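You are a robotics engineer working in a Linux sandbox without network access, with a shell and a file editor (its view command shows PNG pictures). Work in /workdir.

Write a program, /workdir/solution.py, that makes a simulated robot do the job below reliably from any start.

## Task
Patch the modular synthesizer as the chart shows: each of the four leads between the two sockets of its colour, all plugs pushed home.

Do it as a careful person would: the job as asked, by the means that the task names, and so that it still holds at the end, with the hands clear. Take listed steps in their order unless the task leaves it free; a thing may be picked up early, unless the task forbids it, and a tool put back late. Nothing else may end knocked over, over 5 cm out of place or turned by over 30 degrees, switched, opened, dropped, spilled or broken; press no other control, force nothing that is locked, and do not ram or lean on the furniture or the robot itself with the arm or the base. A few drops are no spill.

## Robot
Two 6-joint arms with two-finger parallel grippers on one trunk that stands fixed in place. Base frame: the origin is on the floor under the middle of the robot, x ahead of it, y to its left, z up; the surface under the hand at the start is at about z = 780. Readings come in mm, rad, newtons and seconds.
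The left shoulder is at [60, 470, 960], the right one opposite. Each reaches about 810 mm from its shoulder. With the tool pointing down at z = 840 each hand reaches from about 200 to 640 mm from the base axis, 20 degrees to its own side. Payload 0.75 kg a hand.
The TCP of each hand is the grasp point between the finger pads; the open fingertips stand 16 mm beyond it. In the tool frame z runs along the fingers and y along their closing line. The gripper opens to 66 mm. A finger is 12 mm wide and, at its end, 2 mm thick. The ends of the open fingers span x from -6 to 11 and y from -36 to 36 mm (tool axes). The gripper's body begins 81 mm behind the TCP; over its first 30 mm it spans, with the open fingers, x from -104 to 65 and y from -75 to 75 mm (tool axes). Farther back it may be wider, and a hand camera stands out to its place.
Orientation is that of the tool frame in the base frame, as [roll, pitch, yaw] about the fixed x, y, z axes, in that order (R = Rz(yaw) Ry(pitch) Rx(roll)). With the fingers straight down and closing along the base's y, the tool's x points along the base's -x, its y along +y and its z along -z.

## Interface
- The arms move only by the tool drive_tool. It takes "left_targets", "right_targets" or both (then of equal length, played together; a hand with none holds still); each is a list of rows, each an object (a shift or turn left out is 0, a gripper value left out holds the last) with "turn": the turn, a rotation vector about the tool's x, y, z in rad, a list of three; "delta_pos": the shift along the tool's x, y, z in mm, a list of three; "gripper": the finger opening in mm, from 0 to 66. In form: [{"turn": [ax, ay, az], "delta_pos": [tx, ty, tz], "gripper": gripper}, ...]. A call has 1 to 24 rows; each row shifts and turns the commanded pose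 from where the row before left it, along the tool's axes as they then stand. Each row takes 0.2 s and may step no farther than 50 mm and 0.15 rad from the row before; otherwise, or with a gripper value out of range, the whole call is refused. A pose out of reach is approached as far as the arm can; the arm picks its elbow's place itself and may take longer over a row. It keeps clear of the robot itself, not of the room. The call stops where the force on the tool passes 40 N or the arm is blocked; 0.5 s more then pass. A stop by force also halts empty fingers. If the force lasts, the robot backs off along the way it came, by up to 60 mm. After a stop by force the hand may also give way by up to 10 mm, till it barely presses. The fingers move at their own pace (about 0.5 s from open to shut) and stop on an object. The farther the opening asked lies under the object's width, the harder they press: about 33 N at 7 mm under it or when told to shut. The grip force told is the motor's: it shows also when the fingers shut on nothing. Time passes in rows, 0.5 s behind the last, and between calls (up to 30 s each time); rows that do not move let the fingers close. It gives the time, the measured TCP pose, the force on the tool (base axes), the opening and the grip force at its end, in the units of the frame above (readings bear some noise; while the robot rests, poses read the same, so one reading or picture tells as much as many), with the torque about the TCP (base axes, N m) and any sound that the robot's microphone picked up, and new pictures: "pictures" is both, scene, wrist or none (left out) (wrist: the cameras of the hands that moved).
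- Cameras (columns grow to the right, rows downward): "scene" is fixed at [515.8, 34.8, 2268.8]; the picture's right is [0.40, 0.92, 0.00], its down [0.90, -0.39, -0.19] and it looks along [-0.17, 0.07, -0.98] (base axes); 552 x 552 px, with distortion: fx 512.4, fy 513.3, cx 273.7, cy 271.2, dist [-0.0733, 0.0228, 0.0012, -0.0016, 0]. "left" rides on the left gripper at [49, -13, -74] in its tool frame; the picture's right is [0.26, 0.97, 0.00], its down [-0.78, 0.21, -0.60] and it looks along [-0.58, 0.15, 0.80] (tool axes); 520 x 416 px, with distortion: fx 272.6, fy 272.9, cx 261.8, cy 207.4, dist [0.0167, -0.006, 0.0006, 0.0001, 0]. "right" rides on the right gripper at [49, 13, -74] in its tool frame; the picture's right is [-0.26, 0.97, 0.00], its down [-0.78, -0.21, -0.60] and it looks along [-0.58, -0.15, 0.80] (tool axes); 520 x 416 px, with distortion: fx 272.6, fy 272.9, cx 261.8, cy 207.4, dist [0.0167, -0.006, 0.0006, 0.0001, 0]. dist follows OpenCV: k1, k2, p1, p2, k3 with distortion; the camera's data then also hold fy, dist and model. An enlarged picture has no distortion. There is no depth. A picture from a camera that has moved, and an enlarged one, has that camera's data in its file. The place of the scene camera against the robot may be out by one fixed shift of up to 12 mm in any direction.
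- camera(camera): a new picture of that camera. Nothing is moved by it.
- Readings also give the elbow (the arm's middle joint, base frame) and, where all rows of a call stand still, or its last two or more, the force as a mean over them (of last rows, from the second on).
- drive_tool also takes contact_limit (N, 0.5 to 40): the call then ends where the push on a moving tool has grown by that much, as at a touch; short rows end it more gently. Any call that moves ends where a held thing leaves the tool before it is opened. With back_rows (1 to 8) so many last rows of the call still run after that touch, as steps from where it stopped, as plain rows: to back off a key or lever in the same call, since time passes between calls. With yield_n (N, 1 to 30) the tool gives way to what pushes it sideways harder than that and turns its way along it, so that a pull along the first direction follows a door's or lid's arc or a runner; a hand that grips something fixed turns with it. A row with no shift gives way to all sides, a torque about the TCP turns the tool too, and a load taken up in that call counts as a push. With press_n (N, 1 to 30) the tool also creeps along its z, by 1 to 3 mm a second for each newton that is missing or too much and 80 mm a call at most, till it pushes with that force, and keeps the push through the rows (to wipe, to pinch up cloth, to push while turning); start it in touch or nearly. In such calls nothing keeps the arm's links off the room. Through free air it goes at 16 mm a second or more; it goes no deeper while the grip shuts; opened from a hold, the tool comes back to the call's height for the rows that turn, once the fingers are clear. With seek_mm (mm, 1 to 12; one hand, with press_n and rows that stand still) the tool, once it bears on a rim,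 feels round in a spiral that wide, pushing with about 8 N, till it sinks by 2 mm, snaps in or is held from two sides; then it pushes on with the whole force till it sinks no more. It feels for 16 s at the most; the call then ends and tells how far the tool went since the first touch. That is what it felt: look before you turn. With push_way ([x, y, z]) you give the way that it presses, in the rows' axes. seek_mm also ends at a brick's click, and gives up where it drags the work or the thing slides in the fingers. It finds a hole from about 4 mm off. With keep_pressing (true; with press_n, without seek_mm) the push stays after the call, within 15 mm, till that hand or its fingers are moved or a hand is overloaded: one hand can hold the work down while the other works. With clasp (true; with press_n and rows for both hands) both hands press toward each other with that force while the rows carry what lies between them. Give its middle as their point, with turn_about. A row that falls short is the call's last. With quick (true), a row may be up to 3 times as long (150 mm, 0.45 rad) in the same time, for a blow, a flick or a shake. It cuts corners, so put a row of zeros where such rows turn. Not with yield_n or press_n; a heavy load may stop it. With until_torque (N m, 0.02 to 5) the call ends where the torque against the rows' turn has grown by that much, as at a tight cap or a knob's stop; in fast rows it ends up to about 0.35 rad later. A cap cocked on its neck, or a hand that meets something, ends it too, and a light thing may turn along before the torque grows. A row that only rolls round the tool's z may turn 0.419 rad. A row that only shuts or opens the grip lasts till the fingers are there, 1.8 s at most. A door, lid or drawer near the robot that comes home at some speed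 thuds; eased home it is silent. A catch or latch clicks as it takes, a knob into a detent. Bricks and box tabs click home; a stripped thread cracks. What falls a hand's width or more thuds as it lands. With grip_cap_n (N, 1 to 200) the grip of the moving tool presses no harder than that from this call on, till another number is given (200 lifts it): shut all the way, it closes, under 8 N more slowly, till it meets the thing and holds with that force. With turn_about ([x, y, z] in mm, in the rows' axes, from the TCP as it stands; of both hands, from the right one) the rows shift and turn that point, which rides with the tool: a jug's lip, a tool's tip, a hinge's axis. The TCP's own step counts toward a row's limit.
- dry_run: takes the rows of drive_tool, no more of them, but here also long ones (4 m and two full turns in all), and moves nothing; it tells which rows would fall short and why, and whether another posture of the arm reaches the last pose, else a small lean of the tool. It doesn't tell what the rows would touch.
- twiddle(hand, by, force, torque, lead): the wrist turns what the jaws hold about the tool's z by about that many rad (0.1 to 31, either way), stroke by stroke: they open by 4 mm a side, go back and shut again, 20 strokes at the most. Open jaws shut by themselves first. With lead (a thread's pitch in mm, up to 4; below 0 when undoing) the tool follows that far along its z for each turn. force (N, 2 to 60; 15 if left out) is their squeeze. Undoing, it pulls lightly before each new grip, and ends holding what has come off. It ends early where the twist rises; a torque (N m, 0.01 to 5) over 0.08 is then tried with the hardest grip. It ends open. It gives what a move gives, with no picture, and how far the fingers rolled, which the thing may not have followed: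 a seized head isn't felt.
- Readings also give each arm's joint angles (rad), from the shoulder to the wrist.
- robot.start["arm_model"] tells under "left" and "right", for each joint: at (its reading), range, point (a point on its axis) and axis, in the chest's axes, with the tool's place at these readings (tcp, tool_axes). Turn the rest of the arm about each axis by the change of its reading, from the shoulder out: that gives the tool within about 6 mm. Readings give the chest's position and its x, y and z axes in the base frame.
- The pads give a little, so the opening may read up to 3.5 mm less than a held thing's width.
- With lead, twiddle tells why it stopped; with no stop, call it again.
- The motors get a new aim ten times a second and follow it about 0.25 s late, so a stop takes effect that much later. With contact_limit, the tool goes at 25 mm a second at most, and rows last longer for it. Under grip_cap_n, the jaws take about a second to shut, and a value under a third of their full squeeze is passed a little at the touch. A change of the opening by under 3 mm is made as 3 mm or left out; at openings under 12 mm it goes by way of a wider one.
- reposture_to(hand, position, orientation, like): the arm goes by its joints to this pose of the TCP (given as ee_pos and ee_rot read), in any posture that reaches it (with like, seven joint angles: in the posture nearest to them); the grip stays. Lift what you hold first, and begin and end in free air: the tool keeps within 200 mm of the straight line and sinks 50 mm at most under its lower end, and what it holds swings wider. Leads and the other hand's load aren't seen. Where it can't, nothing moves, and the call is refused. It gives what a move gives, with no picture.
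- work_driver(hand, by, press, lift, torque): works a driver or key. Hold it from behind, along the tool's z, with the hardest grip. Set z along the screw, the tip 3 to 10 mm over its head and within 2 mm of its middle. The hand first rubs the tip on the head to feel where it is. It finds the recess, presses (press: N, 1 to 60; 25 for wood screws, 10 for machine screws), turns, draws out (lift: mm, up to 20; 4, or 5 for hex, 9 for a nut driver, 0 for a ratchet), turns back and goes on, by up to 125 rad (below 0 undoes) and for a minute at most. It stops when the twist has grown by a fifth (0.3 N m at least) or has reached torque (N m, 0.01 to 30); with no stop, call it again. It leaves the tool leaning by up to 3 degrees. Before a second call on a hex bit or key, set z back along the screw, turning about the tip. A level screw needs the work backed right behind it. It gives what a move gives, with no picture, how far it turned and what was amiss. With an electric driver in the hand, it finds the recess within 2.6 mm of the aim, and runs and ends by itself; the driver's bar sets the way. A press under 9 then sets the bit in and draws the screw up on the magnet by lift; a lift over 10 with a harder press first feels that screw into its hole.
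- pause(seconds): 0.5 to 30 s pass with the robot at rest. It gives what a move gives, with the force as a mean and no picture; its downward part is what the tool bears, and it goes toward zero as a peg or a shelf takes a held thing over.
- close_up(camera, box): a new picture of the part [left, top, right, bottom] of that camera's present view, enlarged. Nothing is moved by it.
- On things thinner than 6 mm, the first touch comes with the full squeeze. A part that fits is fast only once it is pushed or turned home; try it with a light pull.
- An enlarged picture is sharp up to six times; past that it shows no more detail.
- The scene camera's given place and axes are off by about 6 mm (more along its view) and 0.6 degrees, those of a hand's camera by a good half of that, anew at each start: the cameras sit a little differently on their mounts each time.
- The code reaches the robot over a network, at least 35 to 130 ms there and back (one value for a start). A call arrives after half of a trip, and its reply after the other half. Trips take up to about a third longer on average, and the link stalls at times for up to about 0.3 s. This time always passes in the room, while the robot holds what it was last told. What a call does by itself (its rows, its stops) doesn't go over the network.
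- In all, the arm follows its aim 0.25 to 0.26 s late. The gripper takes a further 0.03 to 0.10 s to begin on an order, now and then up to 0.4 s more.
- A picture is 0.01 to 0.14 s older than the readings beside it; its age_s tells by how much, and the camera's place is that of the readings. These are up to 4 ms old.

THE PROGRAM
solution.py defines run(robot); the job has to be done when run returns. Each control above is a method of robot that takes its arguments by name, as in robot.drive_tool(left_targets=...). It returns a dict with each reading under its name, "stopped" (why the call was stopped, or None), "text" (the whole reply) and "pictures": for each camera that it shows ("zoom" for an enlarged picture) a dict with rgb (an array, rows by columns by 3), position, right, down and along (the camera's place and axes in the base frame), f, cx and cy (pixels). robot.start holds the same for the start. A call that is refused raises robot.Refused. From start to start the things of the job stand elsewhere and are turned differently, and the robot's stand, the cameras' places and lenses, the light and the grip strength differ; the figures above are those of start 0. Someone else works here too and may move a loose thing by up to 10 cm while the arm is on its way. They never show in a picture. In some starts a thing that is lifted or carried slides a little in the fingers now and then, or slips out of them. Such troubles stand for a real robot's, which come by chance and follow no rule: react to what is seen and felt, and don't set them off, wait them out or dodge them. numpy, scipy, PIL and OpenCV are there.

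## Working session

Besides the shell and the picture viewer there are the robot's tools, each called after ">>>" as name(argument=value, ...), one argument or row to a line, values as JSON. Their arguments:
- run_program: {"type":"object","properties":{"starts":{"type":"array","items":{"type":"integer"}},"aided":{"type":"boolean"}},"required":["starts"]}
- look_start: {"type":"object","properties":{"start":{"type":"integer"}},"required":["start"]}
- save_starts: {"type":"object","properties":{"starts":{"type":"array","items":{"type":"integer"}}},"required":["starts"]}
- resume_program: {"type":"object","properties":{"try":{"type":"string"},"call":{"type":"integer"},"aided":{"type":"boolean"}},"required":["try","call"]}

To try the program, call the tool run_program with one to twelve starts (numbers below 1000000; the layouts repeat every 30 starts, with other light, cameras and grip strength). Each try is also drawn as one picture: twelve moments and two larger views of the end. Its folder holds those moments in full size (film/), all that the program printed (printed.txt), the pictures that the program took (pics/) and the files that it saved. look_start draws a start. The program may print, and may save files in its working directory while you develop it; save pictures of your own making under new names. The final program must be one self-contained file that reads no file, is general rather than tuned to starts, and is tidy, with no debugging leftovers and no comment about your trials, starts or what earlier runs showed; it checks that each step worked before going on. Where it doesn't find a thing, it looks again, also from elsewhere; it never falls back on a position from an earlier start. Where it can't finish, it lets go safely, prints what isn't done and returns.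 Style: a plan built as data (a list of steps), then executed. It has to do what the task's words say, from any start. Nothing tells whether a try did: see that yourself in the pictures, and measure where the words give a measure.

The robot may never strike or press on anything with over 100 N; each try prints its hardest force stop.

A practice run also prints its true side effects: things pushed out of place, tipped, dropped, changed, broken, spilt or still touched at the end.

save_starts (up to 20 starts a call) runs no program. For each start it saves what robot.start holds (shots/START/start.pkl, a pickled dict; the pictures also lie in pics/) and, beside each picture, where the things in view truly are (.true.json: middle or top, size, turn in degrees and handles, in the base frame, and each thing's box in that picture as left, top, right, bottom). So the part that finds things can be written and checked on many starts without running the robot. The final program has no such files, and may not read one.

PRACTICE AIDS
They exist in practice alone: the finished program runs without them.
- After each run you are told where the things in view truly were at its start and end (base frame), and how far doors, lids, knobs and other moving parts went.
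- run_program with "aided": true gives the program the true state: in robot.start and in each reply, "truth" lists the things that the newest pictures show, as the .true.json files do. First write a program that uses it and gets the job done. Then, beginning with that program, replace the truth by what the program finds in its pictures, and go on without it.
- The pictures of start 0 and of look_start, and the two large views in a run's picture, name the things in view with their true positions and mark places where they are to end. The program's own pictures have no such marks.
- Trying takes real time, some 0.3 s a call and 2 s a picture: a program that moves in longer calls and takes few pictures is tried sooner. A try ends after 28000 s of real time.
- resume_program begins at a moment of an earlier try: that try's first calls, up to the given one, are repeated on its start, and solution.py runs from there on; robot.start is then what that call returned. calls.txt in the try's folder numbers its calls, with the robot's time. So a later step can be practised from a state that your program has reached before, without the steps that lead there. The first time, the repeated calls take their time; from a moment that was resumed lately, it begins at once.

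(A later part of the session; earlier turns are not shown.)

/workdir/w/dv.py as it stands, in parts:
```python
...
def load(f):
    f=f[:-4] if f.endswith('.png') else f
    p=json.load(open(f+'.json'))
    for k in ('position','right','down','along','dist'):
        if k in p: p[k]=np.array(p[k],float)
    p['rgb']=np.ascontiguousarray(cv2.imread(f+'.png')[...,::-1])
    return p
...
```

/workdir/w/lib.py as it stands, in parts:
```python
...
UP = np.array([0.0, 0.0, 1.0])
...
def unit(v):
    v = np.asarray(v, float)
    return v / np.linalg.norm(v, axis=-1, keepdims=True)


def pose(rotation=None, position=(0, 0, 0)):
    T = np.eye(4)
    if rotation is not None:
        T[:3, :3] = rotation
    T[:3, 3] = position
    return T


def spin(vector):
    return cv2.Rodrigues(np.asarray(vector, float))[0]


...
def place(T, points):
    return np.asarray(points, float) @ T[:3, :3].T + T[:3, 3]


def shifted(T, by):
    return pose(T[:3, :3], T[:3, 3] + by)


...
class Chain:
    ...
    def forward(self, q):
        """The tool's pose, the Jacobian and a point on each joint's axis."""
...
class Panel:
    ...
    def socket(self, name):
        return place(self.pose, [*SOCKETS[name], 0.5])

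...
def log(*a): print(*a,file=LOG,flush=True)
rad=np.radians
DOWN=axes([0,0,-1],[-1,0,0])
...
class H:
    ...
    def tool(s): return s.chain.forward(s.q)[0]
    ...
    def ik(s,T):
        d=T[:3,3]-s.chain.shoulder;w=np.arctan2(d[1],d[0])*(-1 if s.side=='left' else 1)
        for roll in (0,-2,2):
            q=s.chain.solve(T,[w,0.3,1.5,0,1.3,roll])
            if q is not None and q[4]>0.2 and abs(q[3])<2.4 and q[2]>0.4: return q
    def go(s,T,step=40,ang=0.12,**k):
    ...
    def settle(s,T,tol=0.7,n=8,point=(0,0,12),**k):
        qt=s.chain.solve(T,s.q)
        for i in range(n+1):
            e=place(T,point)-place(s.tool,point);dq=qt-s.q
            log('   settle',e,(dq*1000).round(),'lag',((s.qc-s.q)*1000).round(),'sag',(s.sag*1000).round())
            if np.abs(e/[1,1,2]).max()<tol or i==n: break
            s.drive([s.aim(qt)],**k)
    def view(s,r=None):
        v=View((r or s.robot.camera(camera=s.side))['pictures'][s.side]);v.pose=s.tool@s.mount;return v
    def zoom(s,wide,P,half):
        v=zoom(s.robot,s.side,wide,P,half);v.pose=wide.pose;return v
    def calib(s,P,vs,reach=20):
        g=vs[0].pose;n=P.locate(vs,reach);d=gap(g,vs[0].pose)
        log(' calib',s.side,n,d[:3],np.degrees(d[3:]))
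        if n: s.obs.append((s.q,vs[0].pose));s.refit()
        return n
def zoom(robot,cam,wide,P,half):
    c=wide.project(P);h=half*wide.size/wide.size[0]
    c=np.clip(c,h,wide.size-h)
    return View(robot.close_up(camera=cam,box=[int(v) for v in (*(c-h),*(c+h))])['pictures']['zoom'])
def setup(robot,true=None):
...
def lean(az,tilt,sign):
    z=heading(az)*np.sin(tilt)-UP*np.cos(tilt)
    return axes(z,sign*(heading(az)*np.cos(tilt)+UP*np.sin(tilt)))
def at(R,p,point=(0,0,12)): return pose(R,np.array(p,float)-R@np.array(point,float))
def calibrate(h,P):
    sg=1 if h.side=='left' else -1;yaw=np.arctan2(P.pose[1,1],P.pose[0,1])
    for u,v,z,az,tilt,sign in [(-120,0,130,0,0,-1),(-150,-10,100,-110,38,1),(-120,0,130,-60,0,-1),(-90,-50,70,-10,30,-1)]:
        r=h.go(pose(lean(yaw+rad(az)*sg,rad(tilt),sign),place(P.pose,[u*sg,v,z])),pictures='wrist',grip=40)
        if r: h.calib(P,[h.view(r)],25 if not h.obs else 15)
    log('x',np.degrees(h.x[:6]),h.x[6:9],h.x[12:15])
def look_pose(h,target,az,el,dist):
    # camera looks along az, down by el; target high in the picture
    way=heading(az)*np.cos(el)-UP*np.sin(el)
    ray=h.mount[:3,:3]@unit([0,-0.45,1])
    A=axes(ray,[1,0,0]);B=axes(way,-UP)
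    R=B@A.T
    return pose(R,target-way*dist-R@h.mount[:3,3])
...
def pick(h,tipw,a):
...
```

```bash
cd /workdir && cat src/b_panel.py && cat w/dev2.py && cat solution.py && cat w/dv.py w/mont.py
```

```text
# ---------------------------------------------------------------- the synthesizer's panel
# Panel axes: x along the row of modules, y toward the knobs, z up; origin in the middle of its face.

MODULE = 59.0
CASE = np.array([162.0, 67.0])
PANEL_HEIGHT = 50.0
SOCKETS = {
    "wobble sine": (-132, -12), "wobble square": (-104, -40),
    "oscillator pitch": (-73, -12), "oscillator out": (-45, -40),
    "filter in": (-14, -12), "filter sweep": (-14, -42), "filter out": (15, -27),
    "envelope gate": (45, -12), "envelope out": (73, -40),
    "output in": (104, -12), "output level": (132, -40),
}
KNOBS = [(MODULE * m, 40.0) for m in range(-2, 3)]
SCREWS = [(MODULE * m + u, v) for m in range(-2, 3) for u in (-23, 23) for v in (-58.5, 58.5)]


class Panel:
    """Where the panel is, what it looks like, and where a camera that sees it must be."""

    SCALE = 3
    PATCH = 16
    US = np.arange(-180, 180.1, 1 / SCALE)
    VS = np.arange(-95, 95.1, 1 / SCALE)

    def __init__(self):
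        self.pose = None
        u, v = np.meshgrid(self.US, self.VS)
        self.face = np.full(u.shape, 70, np.float32)
        self.face[(abs(abs(u) - MODULE) < 29) & (abs(v) < 62)] = 210
        for centres, radius, shade in ((SCREWS, 2.1, 155), (SOCKETS.values(), 4.3, 190),
                                       (SOCKETS.values(), 2.2, 25), (KNOBS, 9.5, 40), (KNOBS[::2], 7.0, 220)):
            for a, b in centres:
                self.face[np.hypot(u - a, v - b) < radius] = shade
        self.face = cv2.GaussianBlur(self.face, (0, 0), 1.0)
        self.marks = np.array(SCREWS + list(SOCKETS.values()), float)

    def socket(self, name):
        return place(self.pose, [*SOCKETS[name], 0.5])

    def search(self, view, height):
        """The best fit of the striped face over the desk in a wide picture: (score, pose)."""
        step = 3.0
        face = cv2.resize(self.face, None, fx=1 / (step * self.SCALE), fy=1 / (step * self.SCALE),
                          interpolation=cv2.INTER_AREA)[11:-11, 11:-11]
        us = vs = np.arange(-600, 600, step)
        grey, best = view.grey(), (-1, None)
        for angle in np.radians(np.arange(-150, -29, 3)):
            frame = pose(spin(UP * angle), (430, 0, height))
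            flat, _ = view.flatten(grey, frame, us, vs)
            _, score, _, (i, j) = cv2.minMaxLoc(cv2.matchTemplate(flat, face, cv2.TM_CCOEFF_NORMED))
            if score > best[0]:
                middle = np.array([us[i], vs[j]]) + step * (np.array(face.shape[::-1]) - 1) / 2
                best = (score, frame @ pose(position=(*middle, 0)))
        return best

    def matches(self, view, grey, reach):
        """Marks of the face, and the places on the panel's plane at which the view shows them."""
        flat, inside = view.flatten(grey, self.pose, self.US, self.VS)
        h, r = self.PATCH, int(reach * self.SCALE)
        found = []
        for mark in self.marks:
            i, j = np.round((mark - (self.US[0], self.VS[0])) * self.SCALE).astype(int)
            if not inside[j - r:j + r + 1, i - r:i + r + 1].any():
                continue
            score = cv2.matchTemplate(flat[j - h - r:j + h + r + 1, i - h - r:i + h + r + 1],
                                      self.face[j - h:j + h + 1, i - h:i + h + 1], cv2.TM_CCOEFF_NORMED)
            _, top, _, (a, b) = cv2.minMaxLoc(score)
            ci, cj = i + a - r, j + b - r
            if top < 0.6 or not (0 < a < 2 * r and 0 < b < 2 * r) or not inside[cj - h:cj + h + 1, ci - h:ci + h + 1].all():
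                continue
            s = score[b - 1:b + 2, a - 1:a + 2].astype(float)
            twist = (s[0, 0] + s[2, 2] - s[0, 2] - s[2, 0]) / 4
            curve = np.array([[s[1, 0] + s[1, 2] - 2 * s[1, 1], twist], [twist, s[0, 1] + s[2, 1] - 2 * s[1, 1]]])
            if np.linalg.eigvalsh(curve).max() > -0.002:
                continue
            fine = -np.linalg.solve(curve, [(s[1, 2] - s[1, 0]) / 2, (s[2, 1] - s[0, 1]) / 2])
            found.append((mark, mark + (np.array([a, b]) - r + np.clip(fine, -1, 1)) / self.SCALE))
        return np.array(found).reshape(-1, 2, 2)

    def locate(self, views, reach=20, doubt=(15, 15, 15, 0.08, 0.08, 0.08)):
        """Corrects the pose of the camera that took these views; returns the number of marks that agree, or 0."""
        guess = views[0].pose
        greys = [view.grey() for view in views]
        step, count = np.zeros(6), 0
        for reach in (reach, min(reach, 5), 2):
            pairs = [self.matches(view, grey, reach) for view, grey in zip(views, greys)]
            owner = np.concatenate([np.full(len(p), k) for k, p in enumerate(pairs)])
            pairs = np.concatenate(pairs)
            count = 0
            if len(pairs) < 8:
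                break
            _, keep = cv2.findHomography(pairs[:, 0], pairs[:, 1], cv2.RANSAC, 0.4 + 0.05 * reach)
            if keep is None or keep.sum() < 8:
                break
            keep = keep.ravel() > 0
            points = place(self.pose, np.pad(pairs[keep], ((0, 0), (0, 0), (0, 1))))
            groups = [(view, points[owner[keep] == k, 0], view.project(points[owner[keep] == k, 1]))
                      for k, view in enumerate(views)]

            def misses(x):
                camera = nudged(guess, x)
                return np.concatenate([(v.project(marks, camera) - seen).ravel() / 0.3 for v, marks, seen in groups]
                                      + [x / doubt])

            fit = least_squares(misses, step, loss="soft_l1", x_scale=doubt)
            step = fit.x
            count = int((np.linalg.norm(fit.fun[:-6].reshape(-1, 2), axis=1) < 3).sum())
            for view in views:
                view.pose = nudged(guess, step)
        if count < 8:
            for view in views:
                view.pose = guess
            return 0
        return count

    def learn(self, views):
        """Takes the face, lettering included, from located views, and picks marks on it."""
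        total, weight = np.zeros_like(self.face), np.zeros_like(self.face)
        for view in views:
            flat, inside = view.flatten(view.grey(), self.pose, self.US, self.VS)
            share = cv2.distanceTransform(inside.astype(np.uint8), cv2.DIST_L2, 3).clip(0, 60)
            total += flat * share
            weight += share
        self.face = np.where(weight > 0, total / np.maximum(weight, 1e-6), self.face).astype(np.float32)
        u, v = np.meshgrid(self.US, self.VS)
        allowed = (abs(u) < 142) & (v > -56) & (v < 18) & (weight > 0)
        for a, b in self.marks:
            allowed &= np.hypot(u - a, v - b) > 7
        corners = cv2.goodFeaturesToTrack(self.face, 120, 0.08, 5 * self.SCALE, mask=allowed.astype(np.uint8),
                                          blockSize=5 * self.SCALE)
        self.marks = np.vstack([self.marks, corners.reshape(-1, 2) / self.SCALE + (self.US[0], self.VS[0])])

import pickle,copy
np.set_printoptions(precision=2,suppress=True,linewidth=200)
LOG=open('log.txt','w')
def log(*a): print(*a,file=LOG,flush=True)
rad=np.radians
DOWN=axes([0,0,-1],[-1,0,0])
SIG=np.r_[.01,.01,.01,.04,.04,.08,[15,15,4,.003,.003,.02],[4,4,4,.005,.005,.005]]
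BAND=np.array([5.5,10.5,9,5,3,3])*1e-3
FINE=np.array([.0008,.001,.001,.003,.002,.005])
class H:
    def __init__(s,robot,side):
        s.robot=robot;s.side=side;st=robot.start
        s.nom=Chain(st['arm_model'][side],pose(None,st['chest position']))
        s.take(st);s.command=s.read.copy();s.qc=s.q.copy()
        s.mount0=inverse(s.read)@View(st['pictures'][side]).pose
        s.sag=np.zeros(6);s.obs=[];s.x=np.zeros(18);s.build(s.x)
    def __getstate__(s): return {k:v for k,v in s.__dict__.items() if k!='robot'}
    def build(s,x):
        c=copy.copy(s.nom);o=np.array([430,0,830.]);W=pose(None,o)@nudged(np.eye(4),x[6:12])@pose(None,-o)
        c.rest=c.rest-x[:6];c.axes=c.axes@W[:3,:3].T;c.points=place(W,c.points);c.tool=W@c.tool
        s.chain=c;s.mount=s.mount0@nudged(np.eye(4),x[12:])
    def refit(s):
        def res(x):
            s.build(x)
            return np.concatenate([gap(s.chain.forward(q)[0]@s.mount,T)/[.4,.4,.4,.003,.003,.003] for q,T in s.obs]+[x/SIG])
        s.x=least_squares(res,s.x,x_scale=SIG,loss='soft_l1',f_scale=2).x;s.build(s.x)
    @property
    def tool(s): return s.chain.forward(s.q)[0]
    def take(s,r):
        s.r=r;s.read=pose(Rotation.from_euler('xyz',r[s.side+'_ee_rot']).as_matrix(),r[s.side+'_ee_pos'])
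        q=np.array(r[s.side+'_joint angles'])[s.nom.moving];s.q=s.nom.solve(s.read,q);s.force=np.array(r[s.side+'_force'])
        if s.q is None: s.q=q
        s.opening=r[s.side+'_opening']
    def drive(s,qs,grip=None,**k):
        rows=[];q0=s.q;way=np.zeros(6)
        for q in qs:
            way=np.clip(way+(q-s.qc)/BAND,-1,1) if len(qs)>2 else way
            T=s.nom.forward(q)[0];D=inverse(s.command)@T
            rows.append({'delta_pos':D[:3,3].tolist(),'turn':spin_of(D[:3,:3]).tolist()})
            if grip is not None: rows[-1]['gripper']=grip
            s.command=T;s.qc=q
        while len(rows)>24:
            s.robot.drive_tool(**{s.side+'_targets':rows[:24]});rows=rows[24:]
        r=s.robot.drive_tool(**{s.side+'_targets':rows},**k);s.take(r)
        lag=s.qc-s.q;moved=s.q-q0
        if len(qs)>2 and np.abs(moved).max()>0.02: s.sag=lag-way*BAND
        else: s.sag=np.where(np.abs(moved)>0.0015,0.4*s.sag+0.6*(lag-np.sign(moved)*BAND),s.sag)
        s.sag=np.clip(s.sag,lag-BAND,lag+BAND)
        extra=[l for l in r['text'].split('\n') if not l.startswith(('left_','right_','chest','clock','left joints','right joints','truth','stops so','stopped in'))]
        if r['stopped'] or extra: log('  stopped',r['stopped'],extra)
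        if r['stopped']: s.command=s.read.copy();s.qc=s.q.copy()
        return r
    def ik(s,T):
        d=T[:3,3]-s.chain.shoulder;w=np.arctan2(d[1],d[0])*(-1 if s.side=='left' else 1)
        for roll in (0,-2,2):
            q=s.chain.solve(T,[w,0.3,1.5,0,1.3,roll])
            if q is not None and q[4]>0.2 and abs(q[3])<2.4 and q[2]>0.4: return q
    def go(s,T,step=40,ang=0.12,**k):
        q1=s.ik(T)
        if q1 is None: log('no ik');return None
        q0=s.qc;A=s.chain.forward(q0)[0]
        n=int(max(1,np.ceil(np.linalg.norm(T[:3,3]-A[:3,3])/step)))
        while True:
            ps=[pose(s.chain.forward(q0+(q1-q0)*i/n)[0][:3,:3],A[:3,3]+(T[:3,3]-A[:3,3])*i/n) for i in range(1,n)]+[T]
            if max(np.linalg.norm(gap(a,b)[3:]) for a,b in zip([A]+ps,ps))<ang: break
            n+=1
        return s.drive([s.chain.solve(p,q0+(q1-q0)*(i+1)/n) for i,p in enumerate(ps)],**k)
    def aim(s,qt):
        dq=qt-s.q;big=np.abs(dq)>FINE
        return np.where(big,qt+s.sag+np.sign(dq)*BAND,s.q+s.sag+0.5*np.clip(s.qc-s.q-s.sag,-BAND,BAND))
    def settle(s,T,tol=0.7,n=8,point=(0,0,12),**k):
        qt=s.chain.solve(T,s.q)
        for i in range(n+1):
            e=place(T,point)-place(s.tool,point);dq=qt-s.q
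            log('   settle',e,(dq*1000).round(),'lag',((s.qc-s.q)*1000).round(),'sag',(s.sag*1000).round())
            if np.abs(e/[1,1,2]).max()<tol or i==n: break
            s.drive([s.aim(qt)],**k)
    def view(s,r=None):
        v=View((r or s.robot.camera(camera=s.side))['pictures'][s.side]);v.pose=s.tool@s.mount;return v
    def zoom(s,wide,P,half):
        v=zoom(s.robot,s.side,wide,P,half);v.pose=wide.pose;return v
    def calib(s,P,vs,reach=20):
        g=vs[0].pose;n=P.locate(vs,reach);d=gap(g,vs[0].pose)
        log(' calib',s.side,n,d[:3],np.degrees(d[3:]))
        if n: s.obs.append((s.q,vs[0].pose));s.refit()
        return n
def zoom(robot,cam,wide,P,half):
    c=wide.project(P);h=half*wide.size/wide.size[0]
    c=np.clip(c,h,wide.size-h)
    return View(robot.close_up(camera=cam,box=[int(v) for v in (*(c-h),*(c+h))])['pictures']['zoom'])
def setup(robot,true=None):
    L,R=H(robot,'left'),H(robot,'right')
    L.go(pose(DOWN,[280,420,1080]));R.go(pose(DOWN,[280,-520,1080]))
    P=Panel();w=View(robot.camera(camera='scene')['pictures']['scene'])
    sc,P.pose=P.search(w,830)
    if true is not None: P.pose=true
    vs=[zoom(robot,'scene',w,place(P.pose,[u,0,0]),w.size[0]/12) for u in (-75,75)]
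    g=vs[0].pose;n=P.locate(vs,doubt=(15,15,15,.002,.002,.05))
    P.learn(vs);w.pose=vs[0].pose
    return L,R,P,w
def lean(az,tilt,sign):
    z=heading(az)*np.sin(tilt)-UP*np.cos(tilt)
    return axes(z,sign*(heading(az)*np.cos(tilt)+UP*np.sin(tilt)))
def at(R,p,point=(0,0,12)): return pose(R,np.array(p,float)-R@np.array(point,float))
def calibrate(h,P):
    sg=1 if h.side=='left' else -1;yaw=np.arctan2(P.pose[1,1],P.pose[0,1])
    for u,v,z,az,tilt,sign in [(-120,0,130,0,0,-1),(-150,-10,100,-110,38,1),(-120,0,130,-60,0,-1),(-90,-50,70,-10,30,-1)]:
        r=h.go(pose(lean(yaw+rad(az)*sg,rad(tilt),sign),place(P.pose,[u*sg,v,z])),pictures='wrist',grip=40)
        if r: h.calib(P,[h.view(r)],25 if not h.obs else 15)
    log('x',np.degrees(h.x[:6]),h.x[6:9],h.x[12:15])
def look_pose(h,target,az,el,dist):
    # camera looks along az, down by el; target high in the picture
    way=heading(az)*np.cos(el)-UP*np.sin(el)
    ray=h.mount[:3,:3]@unit([0,-0.45,1])
    A=axes(ray,[1,0,0]);B=axes(way,-UP)
    R=B@A.T
    return pose(R,target-way*dist-R@h.mount[:3,3])
TH=rad(52);AX=np.array([np.sin(TH),0,np.cos(TH)]);TIP=np.array([23.5,0,31.5])
def pick(h,tipw,a):
    Rp=lean(np.arctan2(a[1],a[0]),np.pi/2-TH,1)
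    h.go(at(Rp,tipw+[0,0,100],TIP),grip=26)
    h.go(at(Rp,tipw+[0,0,12],TIP));h.settle(at(Rp,tipw+[0,0,8],TIP),tol=1)
    for i in range(10):
        h.drive([h.chain.solve(shifted(h.chain.forward(h.qc)[0],[0,0,-1.5]),h.qc)])
        if h.force[2]>4: break
    log('touch',place(h.tool,TIP)-tipw,h.force)
    T=inverse(h.tool);t=place(T,tipw)*[1,0,1];ax=unit(T[:3,:3]@a*[1,0,1])
    h.drive([h.qc]*4,grip=0);log('grip',h.opening,h.force,t,ax)
    return t,ax
import sys;sys.path.insert(0,'/workdir/w')
from lib import *
def run(robot):
    L,R,P,w=setup(robot,pose(spin(UP*rad(-87.1)),(366,28,830)))
    calibrate(R,P);R.go(pose(DOWN,[300,-350,1050]));calibrate(L,P)
    c=np.array([430,257,785.]);a=unit([0.03,-1,0])
    t,ax=pick(L,c+25.7*a,a)
    S=P.socket('wobble sine');Ri=lean(rad(-10),TH,-1)
    R.go(look_pose(R,S+[0,0,20],rad(70),rad(38),300))
    L.go(shifted(L.tool,[0,0,40]),step=20)
    R.view()
    A=L.tool;B=at(Ri,S+[0,0,25],t)
    q0=L.qc;q1=L.ik(B)
    for k in (0.33,0.66,1):
        Rk=L.chain.forward(q0+(q1-q0)*k)[0][:3,:3]
        L.go(at(Rk,place(A,t)*(1-k)+place(B,t)*k+[0,0,25*np.sin(np.pi*k)],t),step=15,ang=0.08);R.view()
    L.go(at(Ri,S+[0,0,6],t));L.settle(at(Ri,S+[0,0,4],t),point=t)
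    v=L.view();L.calib(P,[v]);z=L.zoom(v,S+[0,0,15],90)
    v2=R.view();R.calib(P,[v2]);z2=R.zoom(v2,S+[0,0,25],44)
    zoom(robot,'scene',w,S+[0,40,0],70)
    pickle.dump((L,R,P,w,v,z,v2,z2,t,ax),open('state.pkl','wb'))
import json,cv2,numpy as np,pickle,glob
def load(f):
    f=f[:-4] if f.endswith('.png') else f
    p=json.load(open(f+'.json'))
    for k in ('position','right','down','along','dist'):
        if k in p: p[k]=np.array(p[k],float)
    p['rgb']=np.ascontiguousarray(cv2.imread(f+'.png')[...,::-1])
    return p
def proj(p,P):
    P=np.asarray(P,float);d=P-p['position']
    z=d@p['along'];x=d@p['right']/z;y=d@p['down']/z
    if 'dist' in p:
        k1,k2,p1,p2,k3=p['dist'];r2=x*x+y*y;s=1+k1*r2+k2*r2*r2
        x,y=x*s+2*p1*x*y+p2*(r2+2*x*x),y*s+p1*(r2+2*y*y)+2*p2*x*y
    return np.stack([p['cx']+p['f']*x,p['cy']+p.get('fy',p['f'])*y],-1)
def rect(p,o,eu,ev,us,vs):
    U,V=np.meshgrid(us,vs)
    uv=proj(p,np.array(o)+U[...,None]*np.array(eu)+V[...,None]*np.array(ev)).astype(np.float32)
    return cv2.remap(p['rgb'][...,::-1],uv[...,0],uv[...,1],cv2.INTER_CUBIC)
def grid(im,us,vs,step=10):
    im=im.copy()
    for u in np.arange(np.ceil(us.min()/step)*step,us.max(),step):
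        x=int(round(np.interp(u,us,np.arange(len(us))) if us[1]>us[0] else np.interp(-u,-us,np.arange(len(us)))))
        im[:,x]=im[:,x]*0.6+np.array([255,255,0])*0.4
        if u%(2*step)==0: cv2.putText(im,str(int(u)),(x+1,10),0,0.35,(0,255,255),1)
    for v in np.arange(np.ceil(vs.min()/step)*step,vs.max(),step):
        y=int(round(np.interp(v,vs,np.arange(len(vs))) if vs[1]>vs[0] else np.interp(-v,-vs,np.arange(len(vs)))))
        im[y]=im[y]*0.6+np.array([255,255,0])*0.4
        cv2.putText(im,str(int(v)),(1,y-1),0,0.35,(0,255,255),1)
    return im
import cv2,numpy as np,sys
# usage: mont.py out cols scale files...
out,cols,sc=sys.argv[1],int(sys.argv[2]),float(sys.argv[3])
fs=sys.argv[4:]
ims=[]
for f in fs:
    i=cv2.imread(f)
    i=cv2.resize(i,None,fx=sc,fy=sc,interpolation=cv2.INTER_AREA if sc<1 else cv2.INTER_CUBIC)
    cv2.putText(i,f.split('/')[-1][:-4],(3,14),0,0.45,(0,255,255),1)
    ims.append(i)
H=max(i.shape[0] for i in ims);W=max(i.shape[1] for i in ims)
ims=[cv2.copyMakeBorder(i,0,H-i.shape[0],0,W-i.shape[1],0) for i in ims]
while len(ims)%cols: ims.append(ims[0]*0)
cv2.imwrite(out,np.vstack([np.hstack(ims[k:k+cols]) for k in range(0,len(ims),cols)]))
```

View /workdir/runs/011_start0/film.png

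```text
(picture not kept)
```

```bash
cd /workdir && cat runs/011_start0/log.txt; cat runs/011_start0/calls.txt; ls runs/011_start0/film runs/011_start0/pics; cat runs/011_start0/printed.txt | tail -30
```

```text
 calib right 33 [ 1.03 -2.5  -5.46] [ 1.29  0.8  -3.49]
 calib right 33 [-3.23  3.16  0.83] [0.67 0.19 0.1 ]
 calib right 34 [ 0.08  1.13 -0.18] [ 0.19 -0.12  0.05]
 calib right 33 [ 3.55 -0.81  0.45] [-0.38  0.22 -0.09]
x [-0.16 -0.31  0.26  2.07 -0.65  2.69] [ 2.75 -5.46  0.12] [-2.57 -2.31  8.12]
 calib left 30 [0.22 2.38 2.14] [ 1.06 -0.19 -3.36]
 calib left 31 [ 2.18  0.8  -0.41] [-0.2   0.43 -0.55]
 calib left 35 [ 1.17 -0.82  0.12] [-0.24 -0.12  0.11]
 calib left 42 [ 0.66 -0.79  0.6 ] [ 0.31  0.6  -0.06]
x [ 0.15 -0.11 -0.43 -0.69  0.97 -2.57] [-0.9  -0.84 -0.58] [-1.66  0.56  0.38]
  stopped stopped in row 3 (left hand): the force on the tool passed its limit at 45 N (the readings are from after the stop); the commanded pose is now the measured one []
   settle [-13.1   15.09 -58.57] [-28. 126.  39.  64. -41. -41.] lag [0. 0. 0. 0. 0. 0.] sag [-28. 105.  30.  50. -32. -25.]
1 2.0 s drive_tool
2 4.7 s drive_tool
3 5.1 s camera
4 6.0 s close_up
5 6.1 s close_up
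6 9.9 s drive_tool
7 13.4 s drive_tool
8 18.6 s drive_tool
9 21.8 s drive_tool
10 24.5 s drive_tool
11 26.6 s drive_tool
12 30.2 s drive_tool
13 35.3 s drive_tool
14 38.5 s drive_tool
15 43.1 s drive_tool
16 44.4 s drive_tool
runs/011_start0/film:
00_0s.png
01_5s.png
02_5s.png
03_13s.png
04_19s.png
05_24s.png
06_24s.png
07_30s.png
08_35s.png
09_43s.png
10_43s.png
11_44s.png

runs/011_start0/pics:
000_left.json
000_left.png
000_right.json
000_right.png
000_scene.json
000_scene.png
003_scene.json
003_scene.png
004_zoom.json
004_zoom.png
005_zoom.json
005_zoom.png
006_right.json
006_right.png
007_right.json
007_right.png
009_right.json
009_right.png
011_right.json
011_right.png
014_left.json
014_left.png
015_left.json
015_left.png
017_left.json
017_left.png
019_left.json
019_left.png
Traceback (most recent call last):
  File "solution.py", line 7, in run
    t,ax=pick(L,c+25.7*a,a)
         ~~~~^^^^^^^^^^^^^^
  File "/workdir/w/lib.py", line 401, in pick
    h.go(at(Rp,tipw+[0,0,12],TIP));h.settle(at(Rp,tipw+[0,0,8],TIP),tol=1)
                                   ~~~~~~~~^^^^^^^^^^^^^^^^^^^^^^^^^^^^^^^
  File "/workdir/w/lib.py", line 356, in settle
    s.drive([s.aim(qt)],**k)
    ~~~~~~~^^^^^^^^^^^^^^^^^
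  File "/workdir/w/lib.py", line 323, in drive
    r=s.robot.drive_tool(**{s.side+'_targets':rows},**k);s.take(r)
Refused: row 1 steps farther than a row can; nothing moved
```

```bash
cd /workdir && python -c "
import cv2
a=cv2.imread('runs/011_start0/film/11_44s.png');b=cv2.imread('runs/011_start0/film/01_5s.png');print(a.shape)
h=a.shape[0]
f=lambda i:cv2.resize(i[int(.3*h):int(.75*h),int(.5*h):int(.95*h)],None,fx=2.8,fy=2.8,interpolation=cv2.INTER_CUBIC)
cv2.imwrite('w/t.png',cv2.hconcat([f(a),f(b)]))"; python - <<'E'
import json
t=json.load(open('/workdir/shots/0/pics/000_scene.true.json'))
for x in (t if isinstance(t,list) else t.get('things',t)): print(x)
E
```

```text
(400, 640, 3)
{'name': 'red patch lead', 'centre': [263.0, 360.0, 783.0], 'corners': [[317.0, 306.0, 785.0], [254.0, 417.0, 782.0], [219.0, 402.0, 782.0], [278.0, 285.0, 785.0]], 'top_z': 785.0, 'box': [326, 223, 357, 264]}
{'name': 'red patch plug', 'centre': [289.0, 265.0, 785.0], 'size': [10.0, 10.0, 51.0], 'yaw': -131.0, 'tilt': 90, 'foot_top_z': [780.0, 790.0]}
{'name': 'red patch plug', 'centre': [328.0, 286.0, 785.0], 'size': [10.0, 10.0, 51.0], 'yaw': -134.0, 'tilt': 90, 'foot_top_z': [780.0, 790.0], 'box': [322, 264, 333, 278]}
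{'name': 'green patch lead', 'centre': [407.0, 354.0, 783.0], 'corners': [[429.0, 281.0, 785.0], [424.0, 413.0, 782.0], [393.0, 413.0, 782.0], [385.0, 280.0, 785.0]], 'top_z': 785.0, 'box': [335, 272, 381, 303]}
{'name': 'green patch plug', 'centre': [386.0, 257.0, 785.0], 'size': [10.0, 10.0, 51.0], 'yaw': -163.0, 'tilt': 90, 'foot_top_z': [780.0, 790.0], 'box': [321, 288, 335, 296]}
{'name': 'green patch plug', 'centre': [430.0, 257.0, 785.0], 'size': [10.0, 10.0, 51.0], 'yaw': -168.0, 'tilt': 90, 'foot_top_z': [780.0, 790.0], 'box': [326, 302, 342, 310]}
{'name': 'yellow patch lead', 'centre': [250.0, -332.0, 783.0], 'corners': [[288.0, -266.0, 785.0], [245.0, -256.0, 785.0], [224.0, -386.0, 782.0], [257.0, -390.0, 782.0]], 'top_z': 785.0, 'box': [102, 320, 148, 346]}
{'name': 'yellow patch plug', 'centre': [251.0, -233.0, 785.0], 'size': [10.0, 10.0, 51.0], 'yaw': 175.0, 'tilt': 90, 'foot_top_z': [780.0, 790.0]}
{'name': 'yellow patch plug', 'centre': [294.0, -243.0, 785.0], 'size': [10.0, 10.0, 51.0], 'yaw': -147.0, 'tilt': 90, 'foot_top_z': [780.0, 790.0], 'box': [148, 333, 156, 338]}
{'name': 'blue patch lead', 'centre': [426.0, -301.0, 783.0], 'corners': [[448.0, -360.0, 782.0], [440.0, -225.0, 785.0], [396.0, -231.0, 785.0], [416.0, -361.0, 782.0]], 'top_z': 785.0, 'box': [135, 366, 181, 403]}
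{'name': 'blue patch plug', 'centre': [393.0, -207.0, 785.0], 'size': [10.0, 10.0, 51.0], 'yaw': -163.0, 'tilt': 90, 'foot_top_z': [780.0, 790.0], 'box': [173, 358, 186, 367]}
{'name': 'blue patch plug', 'centre': [437.0, -202.0, 785.0], 'size': [10.0, 10.0, 51.0], 'yaw': -154.0, 'tilt': 90, 'foot_top_z': [780.0, 790.0], 'box': [181, 370, 197, 380]}
{'name': 'output knob', 'centre': [412.0, -88.0, 838.0], 'handles': [[412.0, -88.0, 839.0]], 'moves': 'turns', 'axis': [0.0, 0.0, -1.0], 'pivot': [412.0, -88.0, 830.0], 'now': -0.0, 'shut_open': [-135.0, 135.0], 'box': [217, 346, 224, 353]}
{'name': 'envelope knob', 'centre': [409.0, -29.0, 838.0], 'handles': [[409.0, -29.0, 839.0]], 'moves': 'turns', 'axis': [0.0, 0.0, -1.0], 'pivot': [409.0, -29.0, 830.0], 'now': -0.0, 'shut_open': [-135.0, 135.0], 'box': [236, 336, 243, 344]}
{'name': 'filter knob', 'centre': [406.0, 30.0, 838.0], 'handles': [[406.0, 30.0, 839.0]], 'moves': 'turns', 'axis': [0.0, 0.0, -1.0], 'pivot': [406.0, 30.0, 830.0], 'now': -0.0, 'shut_open': [-135.0, 135.0], 'box': [255, 327, 262, 334]}
{'name': 'wobble knob', 'centre': [400.0, 148.0, 838.0], 'handles': [[400.0, 148.0, 839.0]], 'moves': 'turns', 'axis': [0.0, 0.0, -1.0], 'pivot': [400.0, 148.0, 830.0], 'now': -0.0, 'shut_open': [-135.0, 135.0], 'box': [292, 307, 299, 314]}
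```

View /workdir/w/t.png

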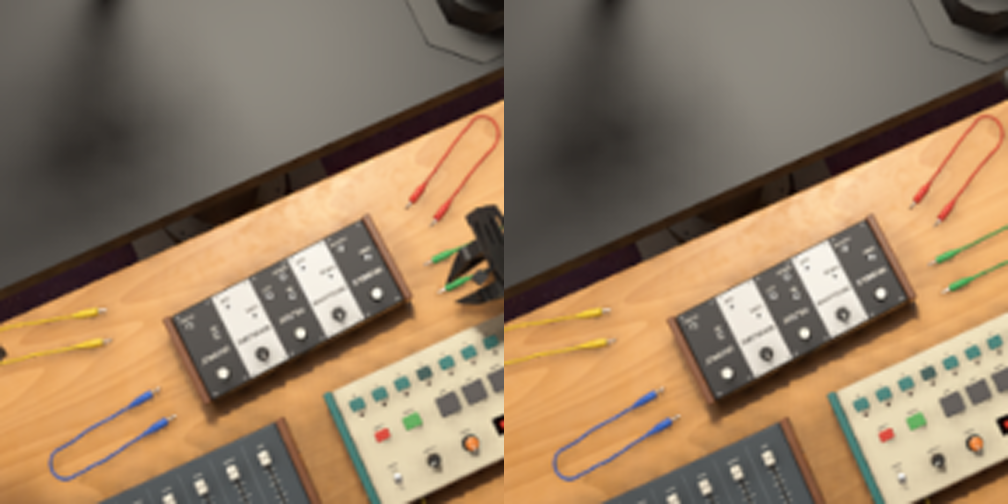

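```bash
cd /workdir && python -c "
import cv2
a=cv2.imread('runs/011_start0/film/11_44s.png');b=cv2.imread('runs/011_start0/film/01_5s.png');print(a.shape)
f=lambda i:cv2.resize(i[100:280,330:510],None,fx=3.5,fy=3.5,interpolation=cv2.INTER_CUBIC)
cv2.imwrite('w/t.png',cv2.hconcat([f(a),f(b)]))"; grep -h -o '"name": "[^"]*"' shots/*/pics/*.true.json | sort | uniq -c | sort -rn | head -50; python - <<'E'
import json,glob
for s in range(20):
  seen={}
  for f in glob.glob(f'/workdir/shots/{s}/pics/*.true.json'):
    t=json.load(open(f))
    for x in t:
      if 'chart' in x['name'] or 'tester' in x['name'] or 'synth' in x['name']: seen[x['name']]={k:v for k,v in x.items() if k not in('name','box')}
  if s<4: print(s,seen)
E
```

```text
(400, 640, 3)
    120 "name": "yellow patch plug"
    120 "name": "red patch plug"
    120 "name": "green patch plug"
    120 "name": "blue patch plug"
     60 "name": "yellow patch lead"
     60 "name": "red patch lead"
     60 "name": "green patch lead"
     60 "name": "blue patch lead"
     48 "name": "wobble knob"
     42 "name": "output knob"
     39 "name": "filter knob"
     36 "name": "oscillator knob"
     33 "name": "envelope knob"
     30 "name": "modular synthesizer"
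      3 "name": "patch chart"
      3 "name": "equaliser in switch"
      3 "name": "compressor ratio knob"
      3 "name": "compressor output knob"Traceback (most recent call last):
  File "<stdin>", line 7, in <module>
TypeError: string indices must be integers, not 'str'
```

View /workdir/w/t.png

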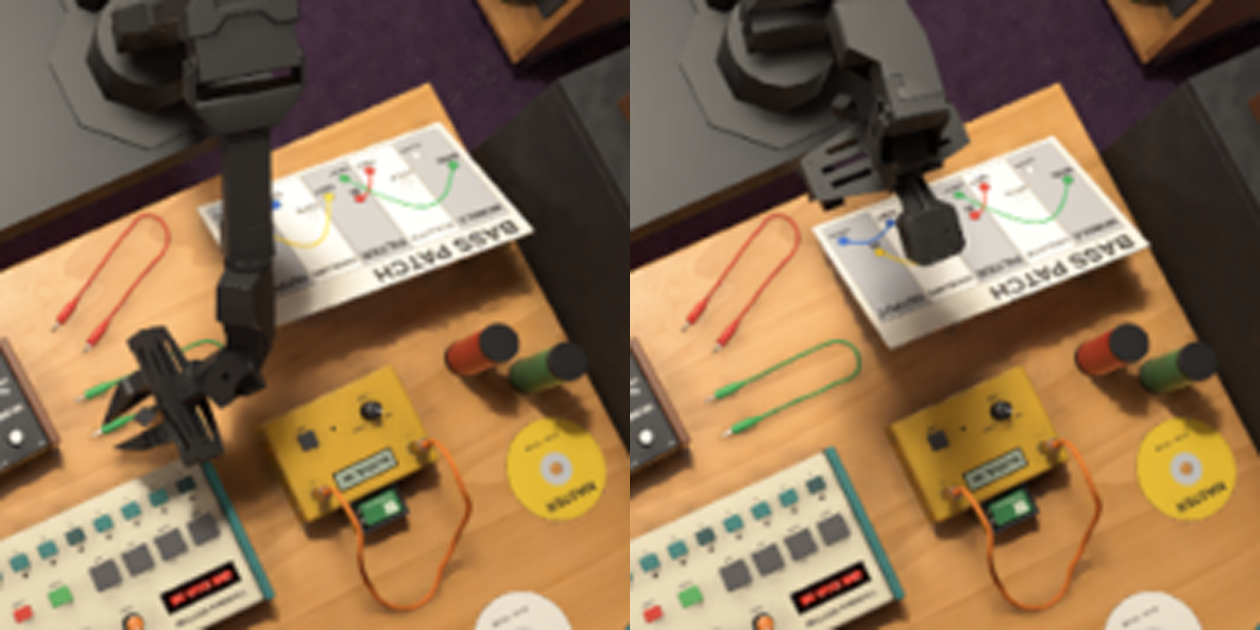

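```bash
cd /workdir
cat > solution.py <<'E'
import sys;sys.path.insert(0,'/workdir/w')
from lib import *
def run(robot):
    L,R,P,w=setup(robot,pose(spin(UP*rad(-87.1)),(366,28,830)))
    calibrate(R,P);R.go(pose(DOWN,[300,-350,1050]));calibrate(L,P)
    c=np.array([386,257,785.]);a=unit([0.03,-1,0])
    t,ax=pick(L,c+25.7*a,a)
    L.view()
    S=P.socket('wobble sine');Ri=lean(rad(-10),np.arctan2(ax[0],ax[2]),-1)
    R.go(look_pose(R,S+[0,0,20],rad(70),rad(38),300))
    L.go(shifted(L.tool,[0,0,40]),step=20)
    A=L.tool;B=at(Ri,S+[0,0,25],t)
    q0=L.qc;q1=L.ik(B)
    for k in (0.33,0.66,1):
        Rk=L.chain.forward(q0+(q1-q0)*k)[0][:3,:3]
        L.go(at(Rk,place(A,t)*(1-k)+place(B,t)*k+[0,0,25*np.sin(np.pi*k)],t),step=15,ang=0.08)
    L.go(at(Ri,S+[0,0,6],t));L.settle(at(Ri,S+[0,0,4],t),point=t)
    v=L.view();L.calib(P,[v]);z=L.zoom(v,S+[0,0,15],90)
    L.settle(at(Ri,S+[0,0,3],t),point=t,tol=0.5)
    v=L.view();L.calib(P,[v]);z=L.zoom(v,S+[0,0,15],90)
    v2=R.view();R.calib(P,[v2]);z2=R.zoom(v2,S+[0,0,25],44)
    zoom(robot,'scene',w,S+[0,40,0],70)
    log('tip',place(L.tool,t)-S,L.tool[:3,:3]@ax)
    pickle.dump((L,R,P,w,v,z,v2,z2,t,ax),open('state.pkl','wb'))
E
```

```text
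(no output)
```

>>> run_program(
  starts=[0],
)

```text
start 0: the program crashed; ended at 44 s after 17 calls; force stops 1, the hardest at 40 N; side effects: none; picture: runs/012_start0/film.png
truly, at the start (base frame, mm): red patch lead middle [263.0, 360.0, 783.0]; red patch plug middle [289.0, 265.0, 785.0], turned -131.0 degrees; red patch plug middle [328.0, 286.0, 785.0], turned -134.0 degrees; green patch lead middle [407.0, 354.0, 783.0]; green patch plug middle [386.0, 257.0, 785.0], turned -163.0 degrees; green patch plug middle [430.0, 257.0, 785.0], turned -168.0 degrees; yellow patch lead middle [250.0, -332.0, 783.0]; yellow patch plug middle [251.0, -233.0, 785.0], turned 175.0 degrees; yellow patch plug middle [294.0, -243.0, 785.0], turned -147.0 degrees; blue patch lead middle [426.0, -301.0, 783.0]; blue patch plug middle [393.0, -207.0, 785.0], turned -163.0 degrees; blue patch plug middle [437.0, -202.0, 785.0], turned -154.0 degrees; output knob middle [412.0, -88.0, 838.0], turned to -0.0 degrees (shut -135.0, open 135.0); envelope knob middle [409.0, -29.0, 838.0], turned to -0.0 degrees (shut -135.0, open 135.0); filter knob middle [406.0, 30.0, 838.0], turned to -0.0 degrees (shut -135.0, open 135.0); wobble knob middle [400.0, 148.0, 838.0], turned to -0.0 degrees (shut -135.0, open 135.0)
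truly, at the end (base frame, mm): red patch lead middle [263.0, 360.0, 783.0]; red patch plug middle [289.0, 265.0, 785.0], turned -131.0 degrees; red patch plug middle [328.0, 286.0, 785.0], turned -134.0 degrees; green patch lead middle [407.0, 354.0, 783.0]; green patch plug middle [386.0, 257.0, 785.0], turned -163.0 degrees; green patch plug middle [430.0, 257.0, 785.0], turned -168.0 degrees; yellow patch lead middle [250.0, -332.0, 783.0]; yellow patch plug middle [251.0, -233.0, 785.0], turned 175.0 degrees; yellow patch plug middle [294.0, -243.0, 785.0], turned -147.0 degrees; blue patch lead middle [426.0, -301.0, 783.0]; blue patch plug middle [393.0, -207.0, 785.0], turned -163.0 degrees; blue patch plug middle [437.0, -202.0, 785.0], turned -154.0 degrees; wobble knob middle [400.0, 148.0, 838.0], turned to -0.0 degrees (shut -135.0, open 135.0); step two button middle [525.0, 265.0, 825.0], slid to -0.0 (shut 0.0, open 3.0); step three button middle [525.0, 231.0, 825.0], slid to -0.0 (shut 0.0, open 3.0); step one button middle [525.0, 299.0, 825.0], slid to -0.0 (shut 0.0, open 3.0)
truly, parts that move: output knob turns from -135 (shut) to 135 (open) degrees: -0 at the start, -0 to -0 on the way, -0 at the end; envelope knob turns from -135 (shut) to 135 (open) degrees: -0 at the start, -0 to -0 on the way, -0 at the end; filter knob turns from -135 (shut) to 135 (open) degrees: -0 at the start, -0 to -0 on the way, -0 at the end; wobble knob turns from -135 (shut) to 135 (open) degrees: -0 at the start, -0 to -0 on the way, -0 at the end; recorder record button slides from 0 (shut) to 3 (open) mm: -0 at the start, -0 to -0 on the way, -0 at the end; recorder stop button slides from 0 (shut) to 3 (open) mm: -0 at the start, -0 to -0 on the way, -0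 at the end; cable test button slides from 0 (shut) to 3 (open) mm: -0 at the start, -0 to -0 on the way, -0 at the end; spare channel fader slides from 0 (shut) to 72 (open) mm: 0 at the start, 0 to 0 on the way, 0 at the end
Traceback (most recent call last):
  File "solution.py", line 7, in run
    t,ax=pick(L,c+25.7*a,a)
         ~~~~^^^^^^^^^^^^^^
  File "/workdir/w/lib.py", line 401, in pick
    h.go(at(Rp,tipw+[0,0,12],TIP));h.settle(at(Rp,tipw+[0,0,8],TIP),tol=1)
                                   ~~~~~~~~^^^^^^^^^^^^^^^^^^^^^^^^^^^^^^^
  File "/workdir/w/lib.py", line 356, in settle
    s.drive([s.aim(qt)],**k)
    ~~~~~~~^^^^^^^^^^^^^^^^^
  File "/workdir/w/lib.py", line 323, in drive
    r=s.robot.drive_tool(**{s.side+'_targets':rows},**k);s.take(r)
Refused: row 1 steps farther than a row can; nothing moved
```

```bash
cd /workdir && tail -4 runs/012_start0/log.txt; ls runs/012_start0/film | tail -1; python -c "
import cv2,glob
fs=sorted(glob.glob('runs/012_start0/film/*'))
a=cv2.imread(fs[-1]);b=cv2.imread(fs[1])
f=lambda i:cv2.resize(i[100:280,330:510],None,fx=3.5,fy=3.5,interpolation=cv2.INTER_CUBIC)
cv2.imwrite('w/t.png',cv2.hconcat([f(a),f(b)]))"; grep -l "patch chart" shots/*/pics/*.true.json; python - <<'E'
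import json,glob
for f in glob.glob('/workdir/shots/*/pics/000_scene.true.json'):
    t=json.load(open(f))
    for x in t:
      if 'chart' in x['name']: print(f,x)
E
```

```text
 calib left 42 [ 0.19 -1.15  0.07] [0.27 0.34 0.22]
x [ 0.12 -0.05 -0.47 -0.65  1.05 -2.66] [-0.59 -1.09 -1.22] [-1.34  1.1  -0.19]
  stopped stopped in row 3 (left hand): the force on the tool passed its limit at 40 N (the readings are from after the stop); the commanded pose is now the measured one []
   settle [ -1.33   5.66 -52.83] [  -8.  141.   23.  128.  -83. -176.] lag [0. 0. 0. 0. 0. 0.] sag [  -8.  119.   14.  111.  -75. -156.]
11_44s.png
shots/5/pics/000_left.true.json
shots/5/pics/000_right.true.json
shots/5/pics/000_scene.true.jsonTraceback (most recent call last):
  File "<stdin>", line 5, in <module>
TypeError: string indices must be integers, not 'str'
```

View /workdir/w/t.png

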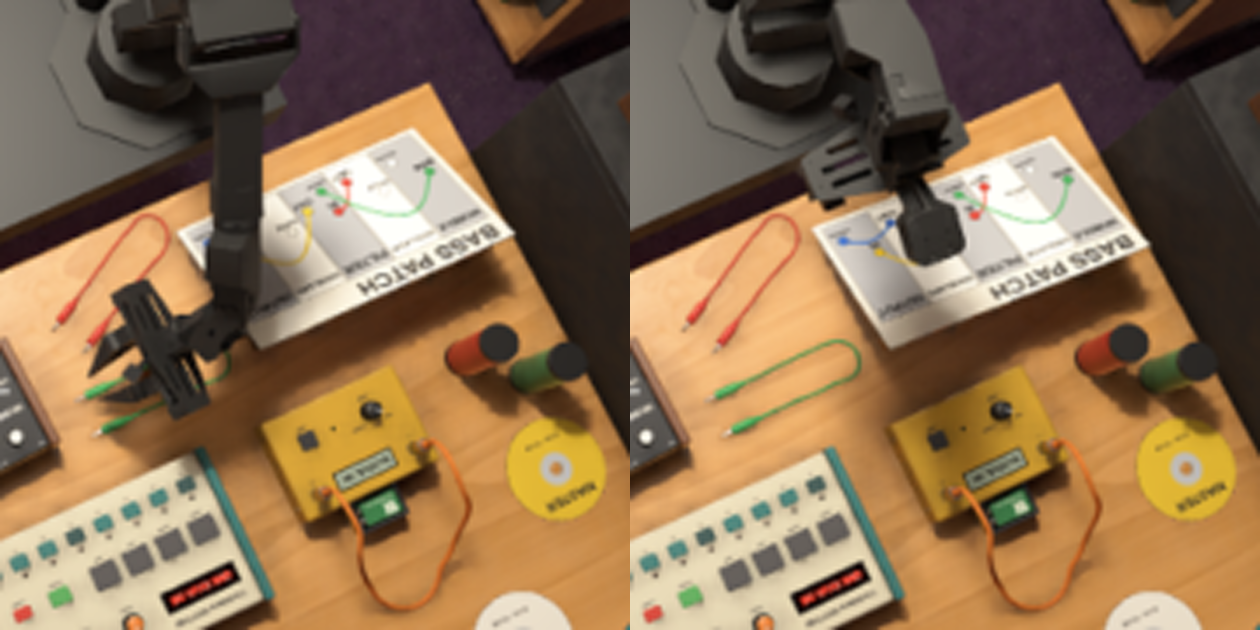

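```bash
cd /workdir && ls runs/010_start0/pics | grep png | tail -14; cd runs/010_start0/pics; python ../../../w/mont.py ../../../w/t.png 3 0.85 $(ls *.png | tail -9)
```

```text
009_left.png
011_left.png
016_left.png
017_zoom.png
028_left.png
029_zoom.png
032_left.png
033_zoom.png
035_left.png
036_zoom.png
037_zoom.png
042_left.png
043_zoom.png
044_zoom.png
```

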